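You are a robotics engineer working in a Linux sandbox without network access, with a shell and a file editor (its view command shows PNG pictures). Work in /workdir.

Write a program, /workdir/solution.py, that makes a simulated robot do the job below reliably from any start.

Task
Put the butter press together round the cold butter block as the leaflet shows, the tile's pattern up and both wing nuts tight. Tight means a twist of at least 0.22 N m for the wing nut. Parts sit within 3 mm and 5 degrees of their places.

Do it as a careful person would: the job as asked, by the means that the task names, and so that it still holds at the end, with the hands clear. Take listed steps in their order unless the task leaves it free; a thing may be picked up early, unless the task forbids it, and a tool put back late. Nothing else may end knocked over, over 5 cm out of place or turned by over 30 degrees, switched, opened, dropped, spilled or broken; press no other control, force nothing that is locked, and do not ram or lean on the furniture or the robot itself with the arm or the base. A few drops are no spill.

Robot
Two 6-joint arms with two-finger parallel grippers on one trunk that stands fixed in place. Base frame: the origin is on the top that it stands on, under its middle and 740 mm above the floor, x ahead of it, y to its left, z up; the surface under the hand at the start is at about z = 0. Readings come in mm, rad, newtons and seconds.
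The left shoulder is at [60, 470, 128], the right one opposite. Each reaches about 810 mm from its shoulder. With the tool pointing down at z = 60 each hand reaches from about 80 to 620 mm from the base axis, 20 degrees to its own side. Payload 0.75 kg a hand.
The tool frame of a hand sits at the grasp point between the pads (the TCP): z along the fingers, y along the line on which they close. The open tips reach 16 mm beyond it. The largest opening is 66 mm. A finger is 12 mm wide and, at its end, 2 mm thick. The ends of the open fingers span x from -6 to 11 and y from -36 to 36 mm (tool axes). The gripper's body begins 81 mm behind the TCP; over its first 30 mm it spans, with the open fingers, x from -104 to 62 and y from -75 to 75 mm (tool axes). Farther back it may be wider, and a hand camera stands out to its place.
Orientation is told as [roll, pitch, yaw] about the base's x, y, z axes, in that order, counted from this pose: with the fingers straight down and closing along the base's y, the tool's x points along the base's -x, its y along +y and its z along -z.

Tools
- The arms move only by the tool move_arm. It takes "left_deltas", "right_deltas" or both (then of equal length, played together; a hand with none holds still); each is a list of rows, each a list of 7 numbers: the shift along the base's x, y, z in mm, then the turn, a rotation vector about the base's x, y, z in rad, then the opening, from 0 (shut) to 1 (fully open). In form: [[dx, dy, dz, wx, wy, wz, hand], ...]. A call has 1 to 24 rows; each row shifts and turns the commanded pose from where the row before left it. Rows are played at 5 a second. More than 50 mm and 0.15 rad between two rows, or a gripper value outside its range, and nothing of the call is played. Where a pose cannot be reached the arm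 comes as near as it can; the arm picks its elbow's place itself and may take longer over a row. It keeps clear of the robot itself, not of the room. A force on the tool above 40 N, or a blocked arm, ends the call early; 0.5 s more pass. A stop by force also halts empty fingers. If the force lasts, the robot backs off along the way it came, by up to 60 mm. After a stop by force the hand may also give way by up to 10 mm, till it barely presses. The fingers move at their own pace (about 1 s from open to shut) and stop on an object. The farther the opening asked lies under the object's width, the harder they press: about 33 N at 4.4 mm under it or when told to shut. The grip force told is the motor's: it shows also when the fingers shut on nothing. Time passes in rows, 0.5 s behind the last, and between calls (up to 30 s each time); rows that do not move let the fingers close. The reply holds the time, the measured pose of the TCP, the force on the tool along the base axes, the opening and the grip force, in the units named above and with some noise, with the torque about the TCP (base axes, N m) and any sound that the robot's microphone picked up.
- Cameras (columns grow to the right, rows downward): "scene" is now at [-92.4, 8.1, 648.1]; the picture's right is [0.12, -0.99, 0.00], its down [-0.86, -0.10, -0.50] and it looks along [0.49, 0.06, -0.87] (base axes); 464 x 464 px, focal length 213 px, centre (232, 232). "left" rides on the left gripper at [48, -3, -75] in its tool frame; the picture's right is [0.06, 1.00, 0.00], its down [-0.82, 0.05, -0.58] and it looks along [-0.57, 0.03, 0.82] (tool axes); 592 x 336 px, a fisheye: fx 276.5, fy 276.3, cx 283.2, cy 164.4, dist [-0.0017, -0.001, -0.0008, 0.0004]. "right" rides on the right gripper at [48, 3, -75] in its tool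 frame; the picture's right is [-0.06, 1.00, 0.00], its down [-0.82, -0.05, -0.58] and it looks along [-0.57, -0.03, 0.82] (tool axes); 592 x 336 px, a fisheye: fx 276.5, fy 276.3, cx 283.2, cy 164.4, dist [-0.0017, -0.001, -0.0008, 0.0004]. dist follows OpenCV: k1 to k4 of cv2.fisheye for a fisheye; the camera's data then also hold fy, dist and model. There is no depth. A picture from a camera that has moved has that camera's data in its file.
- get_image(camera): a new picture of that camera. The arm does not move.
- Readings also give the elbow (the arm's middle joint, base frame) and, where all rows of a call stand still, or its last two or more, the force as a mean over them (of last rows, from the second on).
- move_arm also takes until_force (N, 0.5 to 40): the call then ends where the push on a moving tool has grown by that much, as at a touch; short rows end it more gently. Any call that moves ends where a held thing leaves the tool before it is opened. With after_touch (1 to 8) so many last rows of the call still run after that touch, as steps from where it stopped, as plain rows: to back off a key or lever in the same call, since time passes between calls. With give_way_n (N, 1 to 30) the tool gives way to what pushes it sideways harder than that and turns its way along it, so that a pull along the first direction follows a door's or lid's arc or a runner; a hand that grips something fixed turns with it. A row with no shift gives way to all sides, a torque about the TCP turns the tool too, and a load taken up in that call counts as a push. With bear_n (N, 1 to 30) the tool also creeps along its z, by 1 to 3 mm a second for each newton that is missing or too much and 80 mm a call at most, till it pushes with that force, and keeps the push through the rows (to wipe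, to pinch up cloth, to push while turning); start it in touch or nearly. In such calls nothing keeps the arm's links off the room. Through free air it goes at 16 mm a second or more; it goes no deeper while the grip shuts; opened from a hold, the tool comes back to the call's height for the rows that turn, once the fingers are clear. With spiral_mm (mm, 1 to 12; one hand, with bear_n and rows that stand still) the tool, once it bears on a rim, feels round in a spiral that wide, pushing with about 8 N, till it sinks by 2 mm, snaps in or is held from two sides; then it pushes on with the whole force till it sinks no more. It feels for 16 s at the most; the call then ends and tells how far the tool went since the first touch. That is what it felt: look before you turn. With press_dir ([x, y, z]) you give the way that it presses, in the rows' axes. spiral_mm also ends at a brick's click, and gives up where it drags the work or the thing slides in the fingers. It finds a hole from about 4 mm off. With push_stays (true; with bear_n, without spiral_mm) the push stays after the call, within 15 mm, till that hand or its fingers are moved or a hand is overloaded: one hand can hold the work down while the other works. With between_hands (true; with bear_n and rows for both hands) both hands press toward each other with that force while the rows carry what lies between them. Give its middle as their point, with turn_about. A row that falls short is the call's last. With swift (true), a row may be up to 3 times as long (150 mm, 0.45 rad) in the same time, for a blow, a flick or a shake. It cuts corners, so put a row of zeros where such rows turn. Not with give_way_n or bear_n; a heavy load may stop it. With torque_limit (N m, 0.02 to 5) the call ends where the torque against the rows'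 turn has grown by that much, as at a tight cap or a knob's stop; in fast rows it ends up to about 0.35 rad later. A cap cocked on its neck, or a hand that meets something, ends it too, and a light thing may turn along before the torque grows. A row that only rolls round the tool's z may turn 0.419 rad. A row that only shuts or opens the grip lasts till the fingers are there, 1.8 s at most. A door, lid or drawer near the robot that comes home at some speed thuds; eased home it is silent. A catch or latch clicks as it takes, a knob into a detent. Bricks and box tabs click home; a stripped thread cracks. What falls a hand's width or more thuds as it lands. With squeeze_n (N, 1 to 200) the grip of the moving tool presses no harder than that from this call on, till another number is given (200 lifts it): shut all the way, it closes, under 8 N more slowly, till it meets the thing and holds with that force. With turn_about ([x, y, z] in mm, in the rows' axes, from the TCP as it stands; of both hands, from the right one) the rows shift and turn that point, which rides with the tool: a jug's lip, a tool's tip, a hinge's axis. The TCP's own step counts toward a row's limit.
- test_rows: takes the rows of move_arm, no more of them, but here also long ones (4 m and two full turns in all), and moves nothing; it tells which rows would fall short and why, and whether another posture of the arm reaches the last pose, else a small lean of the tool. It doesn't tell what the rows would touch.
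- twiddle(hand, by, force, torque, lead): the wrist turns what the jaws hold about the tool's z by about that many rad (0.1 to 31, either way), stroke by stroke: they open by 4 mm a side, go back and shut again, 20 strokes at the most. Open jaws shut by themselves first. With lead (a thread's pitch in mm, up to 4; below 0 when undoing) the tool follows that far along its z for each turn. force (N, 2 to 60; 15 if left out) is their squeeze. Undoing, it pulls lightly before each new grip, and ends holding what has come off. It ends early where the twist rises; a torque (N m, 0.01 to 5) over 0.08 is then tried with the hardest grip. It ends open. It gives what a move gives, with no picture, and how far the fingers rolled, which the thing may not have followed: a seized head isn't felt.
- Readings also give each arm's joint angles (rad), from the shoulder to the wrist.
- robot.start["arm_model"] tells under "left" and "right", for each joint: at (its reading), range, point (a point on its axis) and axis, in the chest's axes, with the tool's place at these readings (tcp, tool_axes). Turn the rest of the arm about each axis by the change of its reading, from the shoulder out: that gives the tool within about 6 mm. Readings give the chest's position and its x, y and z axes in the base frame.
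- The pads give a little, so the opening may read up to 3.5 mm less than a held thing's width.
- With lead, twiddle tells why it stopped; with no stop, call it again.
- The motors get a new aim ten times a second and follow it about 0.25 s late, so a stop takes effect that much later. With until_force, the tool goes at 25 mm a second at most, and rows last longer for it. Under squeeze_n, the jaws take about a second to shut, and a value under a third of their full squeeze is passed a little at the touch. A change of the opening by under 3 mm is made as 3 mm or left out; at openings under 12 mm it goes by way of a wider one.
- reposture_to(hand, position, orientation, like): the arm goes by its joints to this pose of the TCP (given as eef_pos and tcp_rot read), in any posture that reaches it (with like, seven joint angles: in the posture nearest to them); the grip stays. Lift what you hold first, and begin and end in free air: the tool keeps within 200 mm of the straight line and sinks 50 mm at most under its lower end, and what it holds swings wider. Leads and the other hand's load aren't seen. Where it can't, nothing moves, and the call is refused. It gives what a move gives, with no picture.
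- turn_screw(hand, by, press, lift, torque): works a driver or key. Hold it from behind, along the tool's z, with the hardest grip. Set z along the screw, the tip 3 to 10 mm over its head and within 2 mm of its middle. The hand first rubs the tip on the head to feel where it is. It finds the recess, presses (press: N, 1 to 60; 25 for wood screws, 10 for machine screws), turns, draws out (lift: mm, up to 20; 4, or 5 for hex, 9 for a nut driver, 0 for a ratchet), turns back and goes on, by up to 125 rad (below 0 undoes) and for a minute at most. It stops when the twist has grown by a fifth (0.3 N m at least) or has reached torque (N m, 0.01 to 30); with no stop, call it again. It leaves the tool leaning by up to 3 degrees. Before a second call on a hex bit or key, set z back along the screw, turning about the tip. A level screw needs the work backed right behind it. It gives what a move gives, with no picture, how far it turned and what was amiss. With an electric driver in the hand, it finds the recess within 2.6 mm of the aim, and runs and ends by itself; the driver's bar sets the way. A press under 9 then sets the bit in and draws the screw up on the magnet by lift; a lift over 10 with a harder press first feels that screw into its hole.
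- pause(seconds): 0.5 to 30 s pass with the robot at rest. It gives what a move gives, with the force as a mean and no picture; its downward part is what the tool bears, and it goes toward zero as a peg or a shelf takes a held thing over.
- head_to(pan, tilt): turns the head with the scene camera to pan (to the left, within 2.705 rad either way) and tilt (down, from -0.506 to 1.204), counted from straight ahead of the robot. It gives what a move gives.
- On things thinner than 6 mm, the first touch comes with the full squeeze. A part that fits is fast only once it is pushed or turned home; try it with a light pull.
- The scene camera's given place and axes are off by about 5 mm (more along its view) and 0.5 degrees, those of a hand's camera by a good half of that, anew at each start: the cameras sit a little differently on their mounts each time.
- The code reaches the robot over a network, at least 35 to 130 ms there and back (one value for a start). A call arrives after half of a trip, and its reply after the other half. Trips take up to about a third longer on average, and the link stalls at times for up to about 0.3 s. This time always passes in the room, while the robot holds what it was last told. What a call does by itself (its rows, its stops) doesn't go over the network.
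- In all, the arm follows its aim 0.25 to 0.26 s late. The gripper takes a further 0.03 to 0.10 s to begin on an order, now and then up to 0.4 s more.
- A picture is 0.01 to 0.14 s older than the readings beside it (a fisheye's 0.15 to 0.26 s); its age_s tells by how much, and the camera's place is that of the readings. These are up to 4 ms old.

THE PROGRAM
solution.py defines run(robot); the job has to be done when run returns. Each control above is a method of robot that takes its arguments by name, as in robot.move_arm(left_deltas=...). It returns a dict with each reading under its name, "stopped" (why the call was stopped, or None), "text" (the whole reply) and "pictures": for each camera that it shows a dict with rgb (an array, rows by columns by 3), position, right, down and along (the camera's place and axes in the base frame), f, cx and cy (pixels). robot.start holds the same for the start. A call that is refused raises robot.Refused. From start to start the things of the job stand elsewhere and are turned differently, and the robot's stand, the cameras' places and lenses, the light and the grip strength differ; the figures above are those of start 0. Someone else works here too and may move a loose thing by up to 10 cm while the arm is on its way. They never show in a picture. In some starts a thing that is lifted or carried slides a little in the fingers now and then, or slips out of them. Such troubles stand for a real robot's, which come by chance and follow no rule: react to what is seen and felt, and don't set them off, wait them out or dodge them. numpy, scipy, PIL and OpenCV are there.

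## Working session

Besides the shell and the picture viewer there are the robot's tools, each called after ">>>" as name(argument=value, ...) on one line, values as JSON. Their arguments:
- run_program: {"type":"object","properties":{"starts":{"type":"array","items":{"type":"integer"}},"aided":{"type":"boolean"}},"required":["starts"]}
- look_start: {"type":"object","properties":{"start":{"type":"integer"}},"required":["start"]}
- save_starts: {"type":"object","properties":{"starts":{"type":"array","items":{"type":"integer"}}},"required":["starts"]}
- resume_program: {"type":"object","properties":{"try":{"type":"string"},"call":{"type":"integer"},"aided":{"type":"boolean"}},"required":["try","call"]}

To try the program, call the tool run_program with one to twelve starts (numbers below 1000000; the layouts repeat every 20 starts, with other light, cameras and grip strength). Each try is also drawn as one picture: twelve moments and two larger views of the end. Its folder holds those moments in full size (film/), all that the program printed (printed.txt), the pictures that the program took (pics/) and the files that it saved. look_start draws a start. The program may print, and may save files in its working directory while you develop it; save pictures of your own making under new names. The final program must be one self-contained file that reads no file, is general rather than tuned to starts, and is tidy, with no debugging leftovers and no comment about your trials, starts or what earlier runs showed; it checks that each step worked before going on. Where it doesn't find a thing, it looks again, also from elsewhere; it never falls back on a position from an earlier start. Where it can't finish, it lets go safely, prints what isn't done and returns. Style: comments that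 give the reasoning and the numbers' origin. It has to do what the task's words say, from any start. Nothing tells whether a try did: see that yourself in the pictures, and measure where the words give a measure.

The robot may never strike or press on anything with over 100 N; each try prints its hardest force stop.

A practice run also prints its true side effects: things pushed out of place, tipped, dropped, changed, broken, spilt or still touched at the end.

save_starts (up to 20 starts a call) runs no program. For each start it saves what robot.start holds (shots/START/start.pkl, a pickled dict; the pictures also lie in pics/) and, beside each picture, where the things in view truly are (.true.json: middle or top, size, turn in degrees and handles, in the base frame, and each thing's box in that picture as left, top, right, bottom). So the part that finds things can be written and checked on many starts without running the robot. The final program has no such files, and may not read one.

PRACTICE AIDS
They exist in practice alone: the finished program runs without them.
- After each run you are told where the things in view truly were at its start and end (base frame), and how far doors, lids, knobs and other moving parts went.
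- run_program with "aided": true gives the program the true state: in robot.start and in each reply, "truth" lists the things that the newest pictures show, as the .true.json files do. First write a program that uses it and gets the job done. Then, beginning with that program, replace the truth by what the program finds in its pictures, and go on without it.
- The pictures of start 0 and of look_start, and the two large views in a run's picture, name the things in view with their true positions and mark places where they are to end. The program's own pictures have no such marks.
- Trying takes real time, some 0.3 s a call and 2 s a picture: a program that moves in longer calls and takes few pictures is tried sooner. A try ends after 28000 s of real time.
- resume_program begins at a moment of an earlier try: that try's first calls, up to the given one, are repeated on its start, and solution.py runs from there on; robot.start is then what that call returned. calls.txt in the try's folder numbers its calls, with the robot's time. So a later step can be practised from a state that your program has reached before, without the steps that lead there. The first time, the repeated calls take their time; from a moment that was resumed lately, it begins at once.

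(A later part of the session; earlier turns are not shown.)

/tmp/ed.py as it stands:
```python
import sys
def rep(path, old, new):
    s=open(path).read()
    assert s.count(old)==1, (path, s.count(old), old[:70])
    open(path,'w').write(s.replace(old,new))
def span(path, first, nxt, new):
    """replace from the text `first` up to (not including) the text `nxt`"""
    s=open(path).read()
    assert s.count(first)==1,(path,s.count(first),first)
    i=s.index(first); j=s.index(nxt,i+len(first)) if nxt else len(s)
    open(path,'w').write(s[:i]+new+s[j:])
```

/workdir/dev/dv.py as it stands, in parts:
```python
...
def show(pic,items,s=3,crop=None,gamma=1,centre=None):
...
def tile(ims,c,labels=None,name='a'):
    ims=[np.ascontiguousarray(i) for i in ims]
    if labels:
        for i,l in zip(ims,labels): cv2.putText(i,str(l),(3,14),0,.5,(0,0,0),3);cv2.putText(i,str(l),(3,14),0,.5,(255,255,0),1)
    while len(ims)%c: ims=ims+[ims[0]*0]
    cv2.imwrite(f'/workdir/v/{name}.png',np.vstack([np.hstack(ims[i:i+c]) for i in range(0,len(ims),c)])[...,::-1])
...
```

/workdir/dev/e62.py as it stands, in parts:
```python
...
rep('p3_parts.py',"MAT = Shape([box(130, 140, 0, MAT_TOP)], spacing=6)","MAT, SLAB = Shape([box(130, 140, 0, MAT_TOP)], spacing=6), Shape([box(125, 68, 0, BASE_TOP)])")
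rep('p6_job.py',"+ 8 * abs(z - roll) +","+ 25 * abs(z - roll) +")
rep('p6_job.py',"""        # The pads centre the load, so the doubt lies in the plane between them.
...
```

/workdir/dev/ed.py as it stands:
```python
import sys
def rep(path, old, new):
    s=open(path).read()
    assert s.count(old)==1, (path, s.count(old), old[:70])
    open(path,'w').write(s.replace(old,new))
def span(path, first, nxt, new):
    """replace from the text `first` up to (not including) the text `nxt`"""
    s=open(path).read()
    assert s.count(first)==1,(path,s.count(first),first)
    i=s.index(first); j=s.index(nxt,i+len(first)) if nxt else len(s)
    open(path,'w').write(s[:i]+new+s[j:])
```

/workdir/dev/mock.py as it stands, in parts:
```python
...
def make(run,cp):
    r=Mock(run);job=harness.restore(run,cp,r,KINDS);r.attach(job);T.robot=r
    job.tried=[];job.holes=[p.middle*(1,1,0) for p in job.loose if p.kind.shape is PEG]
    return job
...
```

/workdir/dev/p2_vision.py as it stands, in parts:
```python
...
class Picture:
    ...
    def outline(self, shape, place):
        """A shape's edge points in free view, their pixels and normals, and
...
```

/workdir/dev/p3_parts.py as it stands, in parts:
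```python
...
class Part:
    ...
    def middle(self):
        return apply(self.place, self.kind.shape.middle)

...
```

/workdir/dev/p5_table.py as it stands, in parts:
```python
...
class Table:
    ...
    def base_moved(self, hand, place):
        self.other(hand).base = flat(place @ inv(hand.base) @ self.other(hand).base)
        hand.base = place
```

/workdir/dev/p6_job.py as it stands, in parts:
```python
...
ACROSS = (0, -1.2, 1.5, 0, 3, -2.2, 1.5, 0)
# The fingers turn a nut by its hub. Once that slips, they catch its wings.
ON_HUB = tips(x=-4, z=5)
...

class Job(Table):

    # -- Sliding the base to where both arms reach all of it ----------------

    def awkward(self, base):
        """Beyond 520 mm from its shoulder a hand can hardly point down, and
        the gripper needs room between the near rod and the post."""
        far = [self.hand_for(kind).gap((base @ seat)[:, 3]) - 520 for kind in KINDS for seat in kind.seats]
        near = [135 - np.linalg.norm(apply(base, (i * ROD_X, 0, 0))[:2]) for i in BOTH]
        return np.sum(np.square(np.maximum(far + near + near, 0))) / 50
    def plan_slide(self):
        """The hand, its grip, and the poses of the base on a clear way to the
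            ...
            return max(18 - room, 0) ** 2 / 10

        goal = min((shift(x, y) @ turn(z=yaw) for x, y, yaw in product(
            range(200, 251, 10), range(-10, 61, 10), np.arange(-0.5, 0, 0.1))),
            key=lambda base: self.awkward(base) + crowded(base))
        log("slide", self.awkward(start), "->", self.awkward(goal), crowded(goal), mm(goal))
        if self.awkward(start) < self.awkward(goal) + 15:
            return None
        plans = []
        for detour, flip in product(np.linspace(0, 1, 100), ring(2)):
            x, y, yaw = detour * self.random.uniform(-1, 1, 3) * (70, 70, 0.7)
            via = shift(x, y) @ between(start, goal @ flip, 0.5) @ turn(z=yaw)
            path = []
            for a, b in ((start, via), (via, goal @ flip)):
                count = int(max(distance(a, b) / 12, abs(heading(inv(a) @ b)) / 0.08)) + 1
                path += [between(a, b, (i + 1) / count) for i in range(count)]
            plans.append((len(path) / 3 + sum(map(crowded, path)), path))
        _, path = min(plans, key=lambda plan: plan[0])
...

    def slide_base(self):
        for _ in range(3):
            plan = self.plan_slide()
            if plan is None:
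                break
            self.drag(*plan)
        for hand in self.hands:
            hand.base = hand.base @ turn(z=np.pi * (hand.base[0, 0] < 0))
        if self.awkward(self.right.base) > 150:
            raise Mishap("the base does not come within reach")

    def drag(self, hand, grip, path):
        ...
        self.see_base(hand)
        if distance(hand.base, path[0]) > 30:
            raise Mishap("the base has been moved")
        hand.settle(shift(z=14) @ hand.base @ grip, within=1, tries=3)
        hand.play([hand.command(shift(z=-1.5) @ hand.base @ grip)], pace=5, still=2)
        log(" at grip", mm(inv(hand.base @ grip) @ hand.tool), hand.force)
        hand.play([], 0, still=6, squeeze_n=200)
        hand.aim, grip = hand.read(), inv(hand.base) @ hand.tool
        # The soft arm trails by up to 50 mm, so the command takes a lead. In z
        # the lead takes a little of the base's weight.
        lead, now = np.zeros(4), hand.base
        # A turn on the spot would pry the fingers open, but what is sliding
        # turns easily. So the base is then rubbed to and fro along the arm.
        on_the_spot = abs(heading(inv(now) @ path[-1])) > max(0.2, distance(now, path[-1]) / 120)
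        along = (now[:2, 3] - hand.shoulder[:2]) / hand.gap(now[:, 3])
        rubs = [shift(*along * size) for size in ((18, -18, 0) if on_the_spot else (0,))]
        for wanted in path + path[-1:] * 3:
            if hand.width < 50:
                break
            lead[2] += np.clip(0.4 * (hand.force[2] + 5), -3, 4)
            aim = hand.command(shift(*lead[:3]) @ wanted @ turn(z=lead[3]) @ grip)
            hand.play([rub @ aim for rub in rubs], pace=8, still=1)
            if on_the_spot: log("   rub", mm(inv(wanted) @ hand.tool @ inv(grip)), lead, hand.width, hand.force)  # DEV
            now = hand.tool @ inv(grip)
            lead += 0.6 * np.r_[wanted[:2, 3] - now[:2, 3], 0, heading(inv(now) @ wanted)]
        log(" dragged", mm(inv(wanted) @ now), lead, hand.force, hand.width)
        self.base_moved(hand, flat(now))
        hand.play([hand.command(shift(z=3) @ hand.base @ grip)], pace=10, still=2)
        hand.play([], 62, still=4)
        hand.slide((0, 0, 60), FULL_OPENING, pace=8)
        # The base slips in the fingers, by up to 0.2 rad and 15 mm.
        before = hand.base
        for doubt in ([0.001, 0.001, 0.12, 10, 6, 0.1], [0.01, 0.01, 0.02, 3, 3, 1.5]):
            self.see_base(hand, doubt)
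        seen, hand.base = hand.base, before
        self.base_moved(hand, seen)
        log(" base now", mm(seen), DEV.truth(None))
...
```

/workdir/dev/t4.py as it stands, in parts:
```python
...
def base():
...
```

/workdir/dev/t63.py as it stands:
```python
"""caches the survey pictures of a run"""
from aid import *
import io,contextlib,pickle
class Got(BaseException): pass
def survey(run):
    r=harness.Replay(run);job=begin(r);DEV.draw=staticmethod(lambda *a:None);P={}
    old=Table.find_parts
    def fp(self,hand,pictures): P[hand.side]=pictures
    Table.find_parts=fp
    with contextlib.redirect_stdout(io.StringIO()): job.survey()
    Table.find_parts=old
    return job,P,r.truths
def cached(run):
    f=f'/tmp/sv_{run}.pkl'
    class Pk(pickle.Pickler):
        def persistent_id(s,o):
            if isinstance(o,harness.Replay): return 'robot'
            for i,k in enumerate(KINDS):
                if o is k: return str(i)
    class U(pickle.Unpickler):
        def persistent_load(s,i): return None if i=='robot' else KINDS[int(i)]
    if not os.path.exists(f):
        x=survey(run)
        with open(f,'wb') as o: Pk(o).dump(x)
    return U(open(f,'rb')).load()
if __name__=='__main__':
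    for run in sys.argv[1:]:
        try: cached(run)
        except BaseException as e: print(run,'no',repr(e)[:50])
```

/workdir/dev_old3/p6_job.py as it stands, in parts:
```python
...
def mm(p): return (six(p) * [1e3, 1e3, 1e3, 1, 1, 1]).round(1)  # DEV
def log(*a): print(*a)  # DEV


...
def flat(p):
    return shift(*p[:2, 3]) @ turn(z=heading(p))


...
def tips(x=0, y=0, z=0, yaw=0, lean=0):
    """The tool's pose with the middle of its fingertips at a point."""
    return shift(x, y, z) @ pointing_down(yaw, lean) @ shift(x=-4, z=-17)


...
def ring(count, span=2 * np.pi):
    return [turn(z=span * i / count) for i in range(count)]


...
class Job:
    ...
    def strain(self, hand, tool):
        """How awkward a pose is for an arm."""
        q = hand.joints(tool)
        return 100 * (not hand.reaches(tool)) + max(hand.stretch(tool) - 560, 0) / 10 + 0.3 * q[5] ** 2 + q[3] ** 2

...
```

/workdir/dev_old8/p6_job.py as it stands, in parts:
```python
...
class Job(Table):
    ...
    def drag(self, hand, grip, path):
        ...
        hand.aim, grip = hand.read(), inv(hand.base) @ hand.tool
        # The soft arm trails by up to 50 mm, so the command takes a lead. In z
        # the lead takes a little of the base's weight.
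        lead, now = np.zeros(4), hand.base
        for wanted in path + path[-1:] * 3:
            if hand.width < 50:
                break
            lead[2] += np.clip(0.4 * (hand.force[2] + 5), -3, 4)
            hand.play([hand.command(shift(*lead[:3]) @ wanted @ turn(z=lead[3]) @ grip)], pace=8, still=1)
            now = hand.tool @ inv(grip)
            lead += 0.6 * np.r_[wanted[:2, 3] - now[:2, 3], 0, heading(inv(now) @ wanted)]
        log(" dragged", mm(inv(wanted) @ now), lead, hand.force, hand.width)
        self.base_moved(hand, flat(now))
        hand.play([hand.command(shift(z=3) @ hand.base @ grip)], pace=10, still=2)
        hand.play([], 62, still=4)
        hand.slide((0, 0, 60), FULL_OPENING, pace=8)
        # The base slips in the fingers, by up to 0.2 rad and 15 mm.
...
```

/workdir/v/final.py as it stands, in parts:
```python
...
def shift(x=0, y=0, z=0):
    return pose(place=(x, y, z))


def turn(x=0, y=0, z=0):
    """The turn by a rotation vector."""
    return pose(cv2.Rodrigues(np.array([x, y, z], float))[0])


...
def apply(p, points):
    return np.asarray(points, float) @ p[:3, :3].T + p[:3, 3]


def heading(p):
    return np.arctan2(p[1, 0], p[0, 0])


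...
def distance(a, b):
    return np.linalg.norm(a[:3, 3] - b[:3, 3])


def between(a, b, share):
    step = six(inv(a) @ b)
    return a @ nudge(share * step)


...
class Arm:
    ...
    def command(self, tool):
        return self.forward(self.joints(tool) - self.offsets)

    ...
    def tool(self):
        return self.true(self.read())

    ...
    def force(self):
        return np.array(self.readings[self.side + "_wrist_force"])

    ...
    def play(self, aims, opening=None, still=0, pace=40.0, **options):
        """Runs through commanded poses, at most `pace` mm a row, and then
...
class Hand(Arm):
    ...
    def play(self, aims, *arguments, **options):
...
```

```bash
cd /workdir/dev; python3 - <<'E'
from ed import *
span('p6_job.py','''        plans = []
        for detour, flip in product(np.linspace''','''    def slide_base(self):''','''        def plan(x, y, yaw, end):
            via, path = shift(x, y) @ between(start, end, 0.5) @ turn(z=yaw), [start]
            for a, b in ((start, via), (via, end)):
                count = int(max(distance(a, b) / 12, abs(heading(inv(a) @ b)) / 0.08)) + 1
                path += [between(a, b, (i + 1) / count) for i in range(count)]
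            return len(path) / 3 + sum(map(crowded, path)) + min(prying(path, grip) for grip in BASE_GRIPS), path

        detours = product(range(-60, 61, 15), range(-60, 61, 15), np.arange(-3, 4) / 6, goal @ ring(2))
        _, path = min((plan(*detour) for detour in detours), key=lambda pair: pair[0])
        hand, grip = min(product(self.hands, BASE_GRIPS), key=lambda pair: prying(path, pair[1])
                         + max(pair[0].strain(base @ pair[1]) for base in path))
        log(" plan", _, len(path), hand.side, max(hand.strain(base @ grip) for base in path), grip[0, 3], np.array([prying(path, grip) for grip in BASE_GRIPS]))
        return hand, grip, path[1:]

''')
rep('p6_job.py','''class Job(Table):
''','''def prying(path, grip):
    """How much it pries the fingers open to drag the base along a path. Its
    friction acts some 80 mm from its middle, and the fingers bear half the
    twist of a turn on the spot. Held near one end, it trails round by itself."""
    steps = np.linalg.inv(path[:-1]) @ path[1:]
    x, y, arc = steps[:, 0, 3], steps[:, 1, 3], 80 * steps[:, 1, 0]
    twist = np.abs(arc - y * grip[0, 3] / 80) / np.sqrt(x * x + y * y + arc * arc + 1)
    return 20 * np.sum(np.maximum(twist - 0.4, 0) ** 2)


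class Job(Table):
''')
rep('p6_job.py','''# The fingers turn a nut by its hub.''','''# The fingers go into the base's two slots, leaning so that the body passes the rods.
BASE_GRIPS = [flip @ tips(x=x, z=23, lean=lean) for x, lean in ((0, 0.19), (-45, -0.2)) for flip in ring(2)]
# The fingers turn a nut by its hub.''')
span('p6_job.py','''        # The soft arm trails by up to 50 mm''','''        hand.play([], 62, still=4)''','''        # The soft arm trails by up to 50 mm, so the command takes a lead. In z
        # it neither presses the base down nor lets the fingers creep out.
        lead, now = np.zeros(4), hand.base
        for wanted in path + path[-1:] * 3:
            risen = now[2, 3] - hand.base[2, 3]
            lead[2] += np.clip(0.4 * hand.force[2] - 2 * max(risen - 0.5, 0), -4, 4)
            hand.play([hand.command(shift(*lead[:3]) @ wanted @ turn(z=lead[3]) @ grip)], pace=8, still=1)
            log("   step", mm(inv(wanted) @ hand.tool @ inv(grip)), lead, hand.width, hand.force)
            if hand.width < 50:
                break
            now = shift(*hand.tool[:3, 3]) @ turn(z=heading(hand.tool @ inv(grip))) @ shift(*-grip[:3, 3])
            lead += 0.6 * np.r_[(wanted @ grip - hand.tool)[:2, 3], 0, heading(inv(now) @ wanted)]
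        log(" dragged", mm(inv(wanted) @ now), lead, hand.force, hand.width)
        self.base_moved(hand, flat(now))
        hand.play([hand.command(shift(z=3 + 12 * (hand.width < 50)) @ hand.base @ grip)], pace=10, still=2)
''')
rep('p6_job.py','''hand.play([hand.command(shift(*lead[:3]) @ wanted @ turn(z=lead[3]) @ grip)], pace=8, still=1)''','''hand.play([hand.command(shift(*lead[:3]) @ wanted @ grip @ turn(z=-lead[3]))], pace=8, still=1)''')
E
sed -n '/def plan_slide/,/Taking a part/p' p6_job.py
cat > t76.py <<'E'
from mock import *
import glob,time
seen=set()
for f in sorted(glob.glob('/workdir/runs/04[3-5]_*/cp_survey.pkl'))[::-1]:
    run=f.split('/')[-2];n=int(run.split('start')[1])%20
    if n in seen: continue
    seen.add(n);job=make(run,'survey');t=time.time();print('##',n,mm(job.right.base)[2:5],end=' ');job.plan_slide();print(round(time.time()-t,1))
E
python3 t76.py 2>&1 | paste - - - | cut -c1-200
```

```text
    def plan_slide(self):
        """The hand, its grip, and the poses of the base on a clear way to the
        best free spot; nothing if that is hardly better than where it is."""
        start = flat(self.right.base)
        points = np.vstack([part.points[::3] for part in self.loose] + [apply(mat, MAT.points) for mat in self.mats]
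                           + [apply(self.leaflet, CARD[CARD[:, 2] < 30]), POST[POST[:, 2] < 10]])

        def crowded(base):
            room = np.max(np.abs(apply(inv(base), points)[:, :2]) - BASE.half[:2], 1).min()
            return max(18 - room, 0) ** 2 / 10

        goal = min((shift(x, y) @ turn(z=yaw) for x, y, yaw in product(
            range(200, 251, 10), range(-10, 61, 10), np.arange(-0.5, 0, 0.1))),
            key=lambda base: self.awkward(base) + crowded(base))
        log("slide", self.awkward(start), "->", self.awkward(goal), crowded(goal), mm(goal))
        if self.awkward(start) < self.awkward(goal) + 15:
            return None
        def plan(x, y, yaw, end):
            via, path = shift(x, y) @ between(start, end, 0.5) @ turn(z=yaw), [start]
            for a, b in ((start, via), (via, end)):
                count = int(max(distance(a, b) / 12, abs(heading(inv(a) @ b)) / 0.08)) + 1
                path += [between(a, b, (i + 1) / count) for i in range(count)]
            return len(path) / 3 + sum(map(crowded, path)) + min(prying(path, grip) for grip in BASE_GRIPS), path

        detours = product(range(-60, 61, 15), range(-60, 61, 15), np.arange(-3, 4) / 6, goal @ ring(2))
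        _, path = min((plan(*detour) for detour in detours), key=lambda pair: pair[0])
        hand, grip = min(product(self.hands, BASE_GRIPS), key=lambda pair: prying(path, pair[1])
                         + max(pair[0].strain(base @ pair[1]) for base in path))
        log(" plan", _, len(path), hand.side, max(hand.strain(base @ grip) for base in path), grip[0, 3], np.array([prying(path, grip) for grip in BASE_GRIPS]))
        return hand, grip, path[1:]

    def slide_base(self):
        for _ in range(3):
            plan = self.plan_slide()
            if plan is None:
                break
            self.drag(*plan)
        for hand in self.hands:
            hand.base = hand.base @ turn(z=np.pi * (hand.base[0, 0] < 0))
        if self.awkward(self.right.base) > 150:
            raise Mishap("the base does not come within reach")

    def drag(self, hand, grip, path):
        self.other(hand).park()
        self.go(hand, shift(z=45) @ hand.base @ grip, 62)
        self.see_base(hand)
        if distance(hand.base, path[0]) > 30:
            raise Mishap("the base has been moved")
        hand.settle(shift(z=14) @ hand.base @ grip, within=1, tries=3)
        hand.play([hand.command(shift(z=-1.5) @ hand.base @ grip)], pace=5, still=2)
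        log(" at grip", mm(inv(hand.base @ grip) @ hand.tool), hand.force)
        hand.play([], 0, still=6, squeeze_n=200)
        hand.aim, grip = hand.read(), inv(hand.base) @ hand.tool
        # The soft arm trails by up to 50 mm, so the command takes a lead. In z
        # it neither presses the base down nor lets the fingers creep out.
        lead, now = np.zeros(4), hand.base
        for wanted in path + path[-1:] * 3:
            risen = now[2, 3] - hand.base[2, 3]
            lead[2] += np.clip(0.4 * hand.force[2] - 2 * max(risen - 0.5, 0), -4, 4)
            hand.play([hand.command(shift(*lead[:3]) @ wanted @ grip @ turn(z=-lead[3]))], pace=8, still=1)
            log("   step", mm(inv(wanted) @ hand.tool @ inv(grip)), lead, hand.width, hand.force)
            if hand.width < 50:
                break
            now = shift(*hand.tool[:3, 3]) @ turn(z=heading(hand.tool @ inv(grip))) @ shift(*-grip[:3, 3])
            lead += 0.6 * np.r_[(wanted @ grip - hand.tool)[:2, 3], 0, heading(inv(now) @ wanted)]
        log(" dragged", mm(inv(wanted) @ now), lead, hand.force, hand.width)
        self.base_moved(hand, flat(now))
        hand.play([hand.command(shift(z=3 + 12 * (hand.width < 50)) @ hand.base @ grip)], pace=10, still=2)
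        hand.play([], 62, still=4)
        hand.slide((0, 0, 60), FULL_OPENING, pace=8)
        # The base slips in the fingers, by up to 0.2 rad and 15 mm.
        before = hand.base
        for doubt in ([0.001, 0.001, 0.12, 10, 6, 0.1], [0.01, 0.01, 0.02, 3, 3, 1.5]):
            self.see_base(hand, doubt)
        seen, hand.base = hand.base, before
        self.base_moved(hand, seen)
        log(" base now", mm(seen), DEV.truth(None))

    # -- Taking a part ------------------------------------------------------
## 11 [3102.3  312.8  -72. ] slide 1224.13 -> 5.59 0.0 [   0.    0. -300.  220.   20.    0.]	 plan 4.0 12 right 0.71 37.7 [0.   0.   1.25 0.  ]	6.4
## 10 [424.  295.1 -36.9] slide 606.21 -> 5.61 0.0 [   0.    0. -300.  220.   20.    0.]	 plan 3.67 11 right 0.71 -37.7 [ 1.31  1.01  0.   22.66]	5.4
## 9 [2361.   328.3   -7.1] slide 411.6 -> 5.48 0.0 [   0.    0. -300.  220.   20.    0.]	 plan 3.67 11 left 0.25 37.7 [0.34 0.38 2.92 0.  ]	6.0
## 8 [3026.   378.7   31.7] slide 1274.23 -> 11.88 1.73 [   0.    0. -300.  210.   30.    0.]	 plan 7.06 16 left 0.43 37.7 [0.   0.   0.04 0.  ]	6.6
## 7 [ 70.6 340.6  66.8] slide 1348.33 -> 5.64 4.06 [   0.    0. -300.  220.   20.    0.]	 plan 8.39 13 left 0.46 0.72 [0.  0.  0.5 0. ]	6.3
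## 6 [2980.9  328.   -47.6] slide 901.07 -> 5.63 0.0 [   0.    0. -300.  220.   20.    0.]	 plan 4.0 12 right 0.71 37.7 [0.16 0.18 0.71 0.  ]	6.7
## 5 [ 72.8 348.7 122.8] slide 3044.64 -> 5.61 3.25 [   0.    0. -300.  220.   20.    0.]	 plan 8.25 15 left 0.65 0.72 [0.   0.01 9.3  0.33]	7.0
## 4 [2922.2  312.8  110. ] slide 1948.23 -> 12.54 0.46 [   0.    0. -300.  210.   30.    0.]	 plan 4.46 12 left 0.26 37.7 [0.   0.   0.   0.11]	6.9
## 3 [1134.7  323.7   82.7] slide 1994.95 -> 12.52 2.85 [   0.    0. -300.  210.   30.    0.]	 plan 10.74 23 left 0.31 37.7 [ 24.82  27.15 132.81   0.08]	5.5
## 2 [ 59.7 321.1   1.1] slide 502.03 -> 12.18 0.18 [   0.    0. -300.  210.   30.    0.]	 plan 3.84 11 left 0.38 -37.7 [0. 0. 0. 0.]	6.4
## 1 [1566.3  341.4   43. ] slide 1280.5 -> 5.63 0.0 [   0.    0. -300.  220.   20.    0.]	 plan 470.51 19 left 0.25 37.7 [14.38 15.39 61.91  1.77]	5.4
## 0 [1581.6  357.2   42.1] slide 1445.26 -> 5.61 0.0 [   0.    0. -300.  220.   20.    0.]	 plan 246.76 21 left 1.58 37.7 [ 7.22  8.03 46.32  0.49]	5.7
## 15 [1782.   346.3  -20.6] slide 901.59 -> 5.56 0.0 [   0.    0. -300.  220.   20.    0.]	 plan 5.45 16 right 1.62 37.7 [ 8.89  9.74 45.42  0.12]	5.6
## 13 [825.8 360.3 -68.5] slide 2012.41 -> 5.56 0.0 [   0.    0. -300.  220.   20.    0.]	 plan 5.33 16 right 0.71 -37.7 [ 1.45  1.02  0.   43.61]	5.9
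## 12 [437.7 341.3   6.5] slide 911.56 -> 5.41 0.0 [   0.    0. -300.  220.   20.    0.]	 plan 4.03 12 left 0.64 -37.7 [0.22 0.19 0.03 3.35]	6.2
## 17 [2919.9  342.1   14.4] slide 573.97 -> 5.54 0.0 [   0.    0. -300.  220.   20.    0.]	 plan 4.0 12 left 0.39 -0.72 [0.   0.   0.   1.23]	6.7
## 19 [589.6 284.6  83.7] slide 1419.52 -> 6.5 3.48 [   0.    0. -300.  210.   20.    0.]	 plan 7.82 13 left 1.36 37.7 [ 4.71  5.33 35.43  0.  ]	5.7
## 18 [2546.   372.3   85.6] slide 2105.92 -> 23.3 9.27 [   0.    0. -200.  210.   30.    0.]	 plan 14.6 16 left 0.55 -0.72 [0.   0.   3.93 4.7 ]	6.9
## 16 [659.7 312.7 -25. ] slide 732.87 -> 5.58 0.0 [   0.    0. -300.  220.   20.    0.]	 plan 4.33 13 right 0.71 -37.7 [ 7.81  7.02  0.   43.29]	5.8
## 14 [102.2 321.8  62.5] slide 1057.06 -> 5.57 0.0 [   0.    0. -300.  220.   20.    0.]	 plan 3.67 11 left 0.52 0.72 [0.   0.   2.73 0.  ]	6.2
```

```bash
cd /workdir/dev; cat > t77.py <<'E'
from mock import *
for run in ('045_start141','043_start101','047_start201','045_start140','047_start61'):
    job=make(run,'survey') if os.path.exists(f'/workdir/runs/{run}/cp_survey.pkl') else None
    if job is None: continue
    b=flat(job.right.base);print(run,mm(b)[2:5])
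    for name,pts in [(p.kind.name,p.points) for p in job.loose]+[('mat',apply(m,MAT.points)) for m in job.mats]+[('leaflet',apply(job.leaflet,CARD[CARD[:,2]<30]))]:
        r=np.max(np.abs(apply(inv(b),pts)[:,:2])-BASE.half[:2],1)
        if r.min()<45: print('  ',name,r.min().round(),pts[r.argmin()].round(),pts.mean(0).round())
E
python3 t77.py; grep "^leaflet" ../runs/047_*/out.txt ../runs/045_start14[01]/out.txt ../runs/043_start101/out.txt| cut -c1-140; grep -h -i leaflet ../shots/1/pics/*scene*true.json | head -3 | cut -c1-300
```

```text
045_start141 [1566.3  341.4   43. ]
   wing nut 10.0 [418. -92.  14.] [ 415. -113.    8.]
   collar -23.0 [308. 145.  46.] [308. 159.  42.]
   mat 33.0 [424. 201.   4.] [298. 344.   2.]
043_start101 [1566.   342.1   42.6]
   wing nut 10.0 [419. -93.  11.] [ 417. -114.    8.]
   mat 34.0 [425. 201.   4.] [299. 345.   2.]
045_start140 [1581.6  357.2   42.1]
   collar -19.0 [337. 148.  45.] [336. 161.  41.]
   mat 24.0 [432. 192.   4.] [332. 354.   2.]
../runs/047_start118/out.txt:leaflet 0.89 [ -3.8  -0.5  24.8 532.9  69.2   0.2] base [   0.     0.  2546.9  372.1   85.5    0. ] [  2.   3. 
../runs/047_start200/out.txt:leaflet 0.91 [ -2.4   0.    0.3 548.6  27.2   0.2] base [   0.     0.  1580.4  356.9   41.7    0.1] [ -1.   7. 
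../runs/047_start201/out.txt:leaflet 0.84 [ -0.9  -0.4 -46.  487.   -4.2   0. ] base [   0.     0.  1567.2  341.5   42.8    0.1] [ 24.   8. 
../runs/047_start61/out.txt:leaflet 0.79 [ -1.3   0.2 -47.1 487.6  -4.1   0. ] base [   0.     0.  1567.6  341.7   42.8    0.2] [ 24.  11. -
../runs/047_start81/out.txt:leaflet 0.81 [ -0.1  -0.3 -47.1 487.4  -3.8  -0.1] base [   0.     0.  1567.   341.5   42.8    0. ] [ 25.   9.  
../runs/045_start140/out.txt:leaflet 0.8 [ -2.5   0.2   1.  548.9  27.4   0.2] base [   0.     0.  1581.6  357.2   42.1    0.6] [ -3.   6.  
../runs/045_start141/out.txt:leaflet 0.8 [ -0.4  -0.8 -47.  487.2  -3.9   0. ] base [   0.     0.  1566.3  341.4   43.    -0.1] [ 24.   8.  
../runs/043_start101/out.txt:leaflet 0.83 [ -0.8   0.1 -44.5 487.2  -4.5   0.1] base [   0.     0.  1566.   342.1   42.6    0.1] [ 24.   9. 
```

```bash
cd /workdir; grep "found collar\|found wing" runs/047_*/out.txt runs/045_*/out.txt | sed 's/runs.//; s/.out.txt//' | awk '{s=($3=="collar")?$4:$5; if (s<0.66) print}' | cut -c1-130; cd dev; cat dv.py | head -40
```

```text
047_start118: found wing nut 0.65 [302. -84.   7.] 1.62 T[1,0,-2|z9 y-58 t90]
047_start200: found wing nut 0.64 [ 551. -341.    9.] 1.59 T[-3,-6,-0|z9 y-126 t90]
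047_start61: found wing nut 0.63 [ 415. -113.    7.] 1.57 T[-3,-4,-2|z9 y47 t90]
047_start81: found wing nut 0.64 [ 414. -113.   10.] 1.49 T[-4,-4,1|z9 y47 t90]
045_start140: found wing nut 0.63 [ 552. -342.    8.] 1.54 T[-2,-6,-1|z9 y-126 t90]
045_start141: found wing nut 0.65 [ 414. -113.    9.] 1.52 T[-4,-4,-0|z9 y47 t90]
045_start142: found wing nut 0.63 [ 443. -257.   18.] 1.57 T[-2,-0,1|z17 y-9 t90]
045_start142: found wing nut 0.62 [ 444. -102.   17.] 1.56 T[-1,-0,-0|z17 y-19 t90]
045_start142: found collar 0.61 [ 512. -232.   12.] 0.47 T[-3,1,0|z12 y176 t32]
045_start147: found wing nut 0.65 [ 406. -260.   19.] 1.54 T[-0,1,2|z17 y-1 t90]
045_start149: found wing nut 0.65 [ 447. -441.   19.] 1.63 T[2,1,2|z17 y-65 t90]
045_start149: found wing nut 0.57 [ 528. -404.    6.] 1.93 T[2,1,-2|z8 y116 t117]
045_start151: found wing nut 0.48 [ 490. -430.   12.] 2.85 T[-4,3,-5|z17 y29 t90]
045_start151: found collar 0.65 [ 449. -219.   14.] 0.1 T[0,1,0|z14 y94 t0]
import sys; sys.path.insert(0,'/workdir/dev')
from p2_vision import *
import harness, pickle, time, glob, os
np.set_printoptions(precision=2,suppress=True,linewidth=170)
def campose(d):
    u,_,v=np.linalg.svd(np.array([d['right'],d['down'],d['along']]).T);return pose(u@v,d['position'])
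def readpose(o,h): return pose(Rotation.from_euler('xyz',o[h+'_tcp_rot']).as_matrix(),o[h+'_eef_pos'])@pointing_down()
def shots(run):
    """(hand, picture data, last readings, truth, call number)"""
    L=harness.load(run);last=L[0][2];out=[]
    for i,(n,kw,o) in enumerate(L):
        if n=='get_image': out.append((kw['camera'],harness.unpack(o)['pictures'][kw['camera']],last,o.get('truth'),i))
        elif isinstance(o,dict) and 'left_eef_pos' in o: last=o
    return harness.unpack(L[0][2]),out
def show(pic,items,s=3,crop=None,gamma=1,centre=None):
    im=cv2.resize((255*(pic.rgb/255)**gamma).astype(np.uint8),None,fx=s,fy=s,interpolation=cv2.INTER_CUBIC);us=[]
    for k,(sh,M) in enumerate(items):
        u=pic.outline(sh,M)[1];us.append(u)
        for a in u: cv2.circle(im,tuple(((a+.5)*s-.5).round().astype(int)),1,[(0,0,255),(255,0,255),(0,255,255),(255,0,0)][k%4],-1)
    if crop:
        u=us[0] if centre is None else np.array([centre])
        if len(u)==0: u=np.array([[296,168]])
        c=((u.min(0)+u.max(0))/2*s).astype(int);w,h=crop
        im=cv2.copyMakeBorder(im,h,h,w,w,0)[c[1]+h//2:c[1]+h//2+h,c[0]+w//2:c[0]+w//2+w]
    return np.ascontiguousarray(im[::-1,::-1])
def tile(ims,c,labels=None,name='a'):
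    ims=[np.ascontiguousarray(i) for i in ims]
    if labels:
        for i,l in zip(ims,labels): cv2.putText(i,str(l),(3,14),0,.5,(0,0,0),3);cv2.putText(i,str(l),(3,14),0,.5,(255,255,0),1)
    while len(ims)%c: ims=ims+[ims[0]*0]
    cv2.imwrite(f'/workdir/v/{name}.png',np.vstack([np.hstack(ims[i:i+c]) for i in range(0,len(ims),c)])[...,::-1])
SURV=sorted(os.path.basename(p) for p in glob.glob('/workdir/runs/008_*'))
```

```bash
cd /workdir; grep "found collar\|found wing" runs/047_*/out.txt runs/045_*/out.txt | sed 's/runs.//; s/.out.txt//' | grep -E "T\[[^]]*[0-9]{2}[^]]*\|" | cut -c1-130; cd dev; cat > t78.py <<'E'
from t63 import *
from dv import show,tile
job,P,tr=cached('045_start141')
pics=P['right'];place=[p for p in __import__('mock').make('045_start141','survey').loose if p.middle[2]>35 and p.kind.shape is COLLAR][0].place
tile([show(p,[(COLLAR,place)],4,(320,260)) for p in pics if len(p.outline(COLLAR,place)[0])>10],3)
E
python3 t78.py
```

```text
047_start201: found collar 0.8 [284. 162.  42.] 2.41 T[-140,510,28|z14 y-94 t0]
047_start61: found collar 0.88 [288. 161.  42.] 0.75 T[-136,509,28|z14 y-94 t0]
045_start140: found collar 0.85 [336. 161.  41.] 0.72 T[34,335,27|z14 y2 t0]
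045_start141: found collar 0.89 [308. 159.  42.] 2.4 T[-116,507,28|z14 y-94 t0]
045_start144: found wing nut 0.76 [ 484. -305.   18.] 1.56 T[10,2,1|z17 y127 t90]
045_start144: found collar 0.67 [ 459. -356.   12.] 0.47 T[10,3,1|z11 y-93 t28]
```

View /workdir/v/a.png

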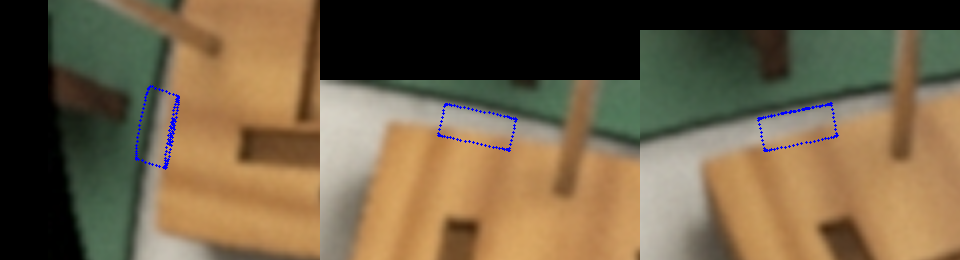

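```bash
cd /workdir; ls dev; wc -l dev/p*.py
```

```text
__pycache__
aid.py
bench.py
bt.py
build.py
bun.py
dlib.py
dv.py
e60.py
e61.py
e62.py
ed.py
ex.py
fit0.py
harness.py
head.txt
lg.py
mock.py
mv.py
ns.py
ns2.py
p1_arm.py
p2_vision.py
p3_parts.py
p4_hand.py
p5_table.py
p6_job.py
pv.py
sc.py
sd.py
sl.py
slide.py
sp.py
st.py
stress.py
sv.py
t1.py
t10.py
t11.py
t12.py
t13.py
t14.py
t15.py
t16.py
t17.py
t18.py
t19.py
t2.py
t20.py
t21.py
t22.py
t23.py
t24.py
t25.py
t26.py
t27.py
t28.py
t29.py
t3.py
t30.py
t31.py
t32.py
t33.py
t34.py
t35.py
t36.py
t37.py
t38.py
t39.py
t4.py
t40.py
t41.py
t42.py
t43.py
t44.py
t45.py
t46.py
t47.py
t48.py
t49.py
t5.py
t50.py
t51.py
t52.py
t53.py
t54.py
t6.py
t60.py
t61.py
t62.py
t63.py
t64.py
t65.py
t66.py
t67.py
t68.py
t69.py
t7.py
t70.py
t71.py
t72.py
t73.py
t74.py
t75.py
t76.py
t77.py
t78.py
t8.py
t9.py
tx.py
vis0.py
   232 dev/p1_arm.py
   340 dev/p2_vision.py
   223 dev/p3_parts.py
   196 dev/p4_hand.py
   389 dev/p5_table.py
   686 dev/p6_job.py
     6 dev/pv.py
  2072 total
```

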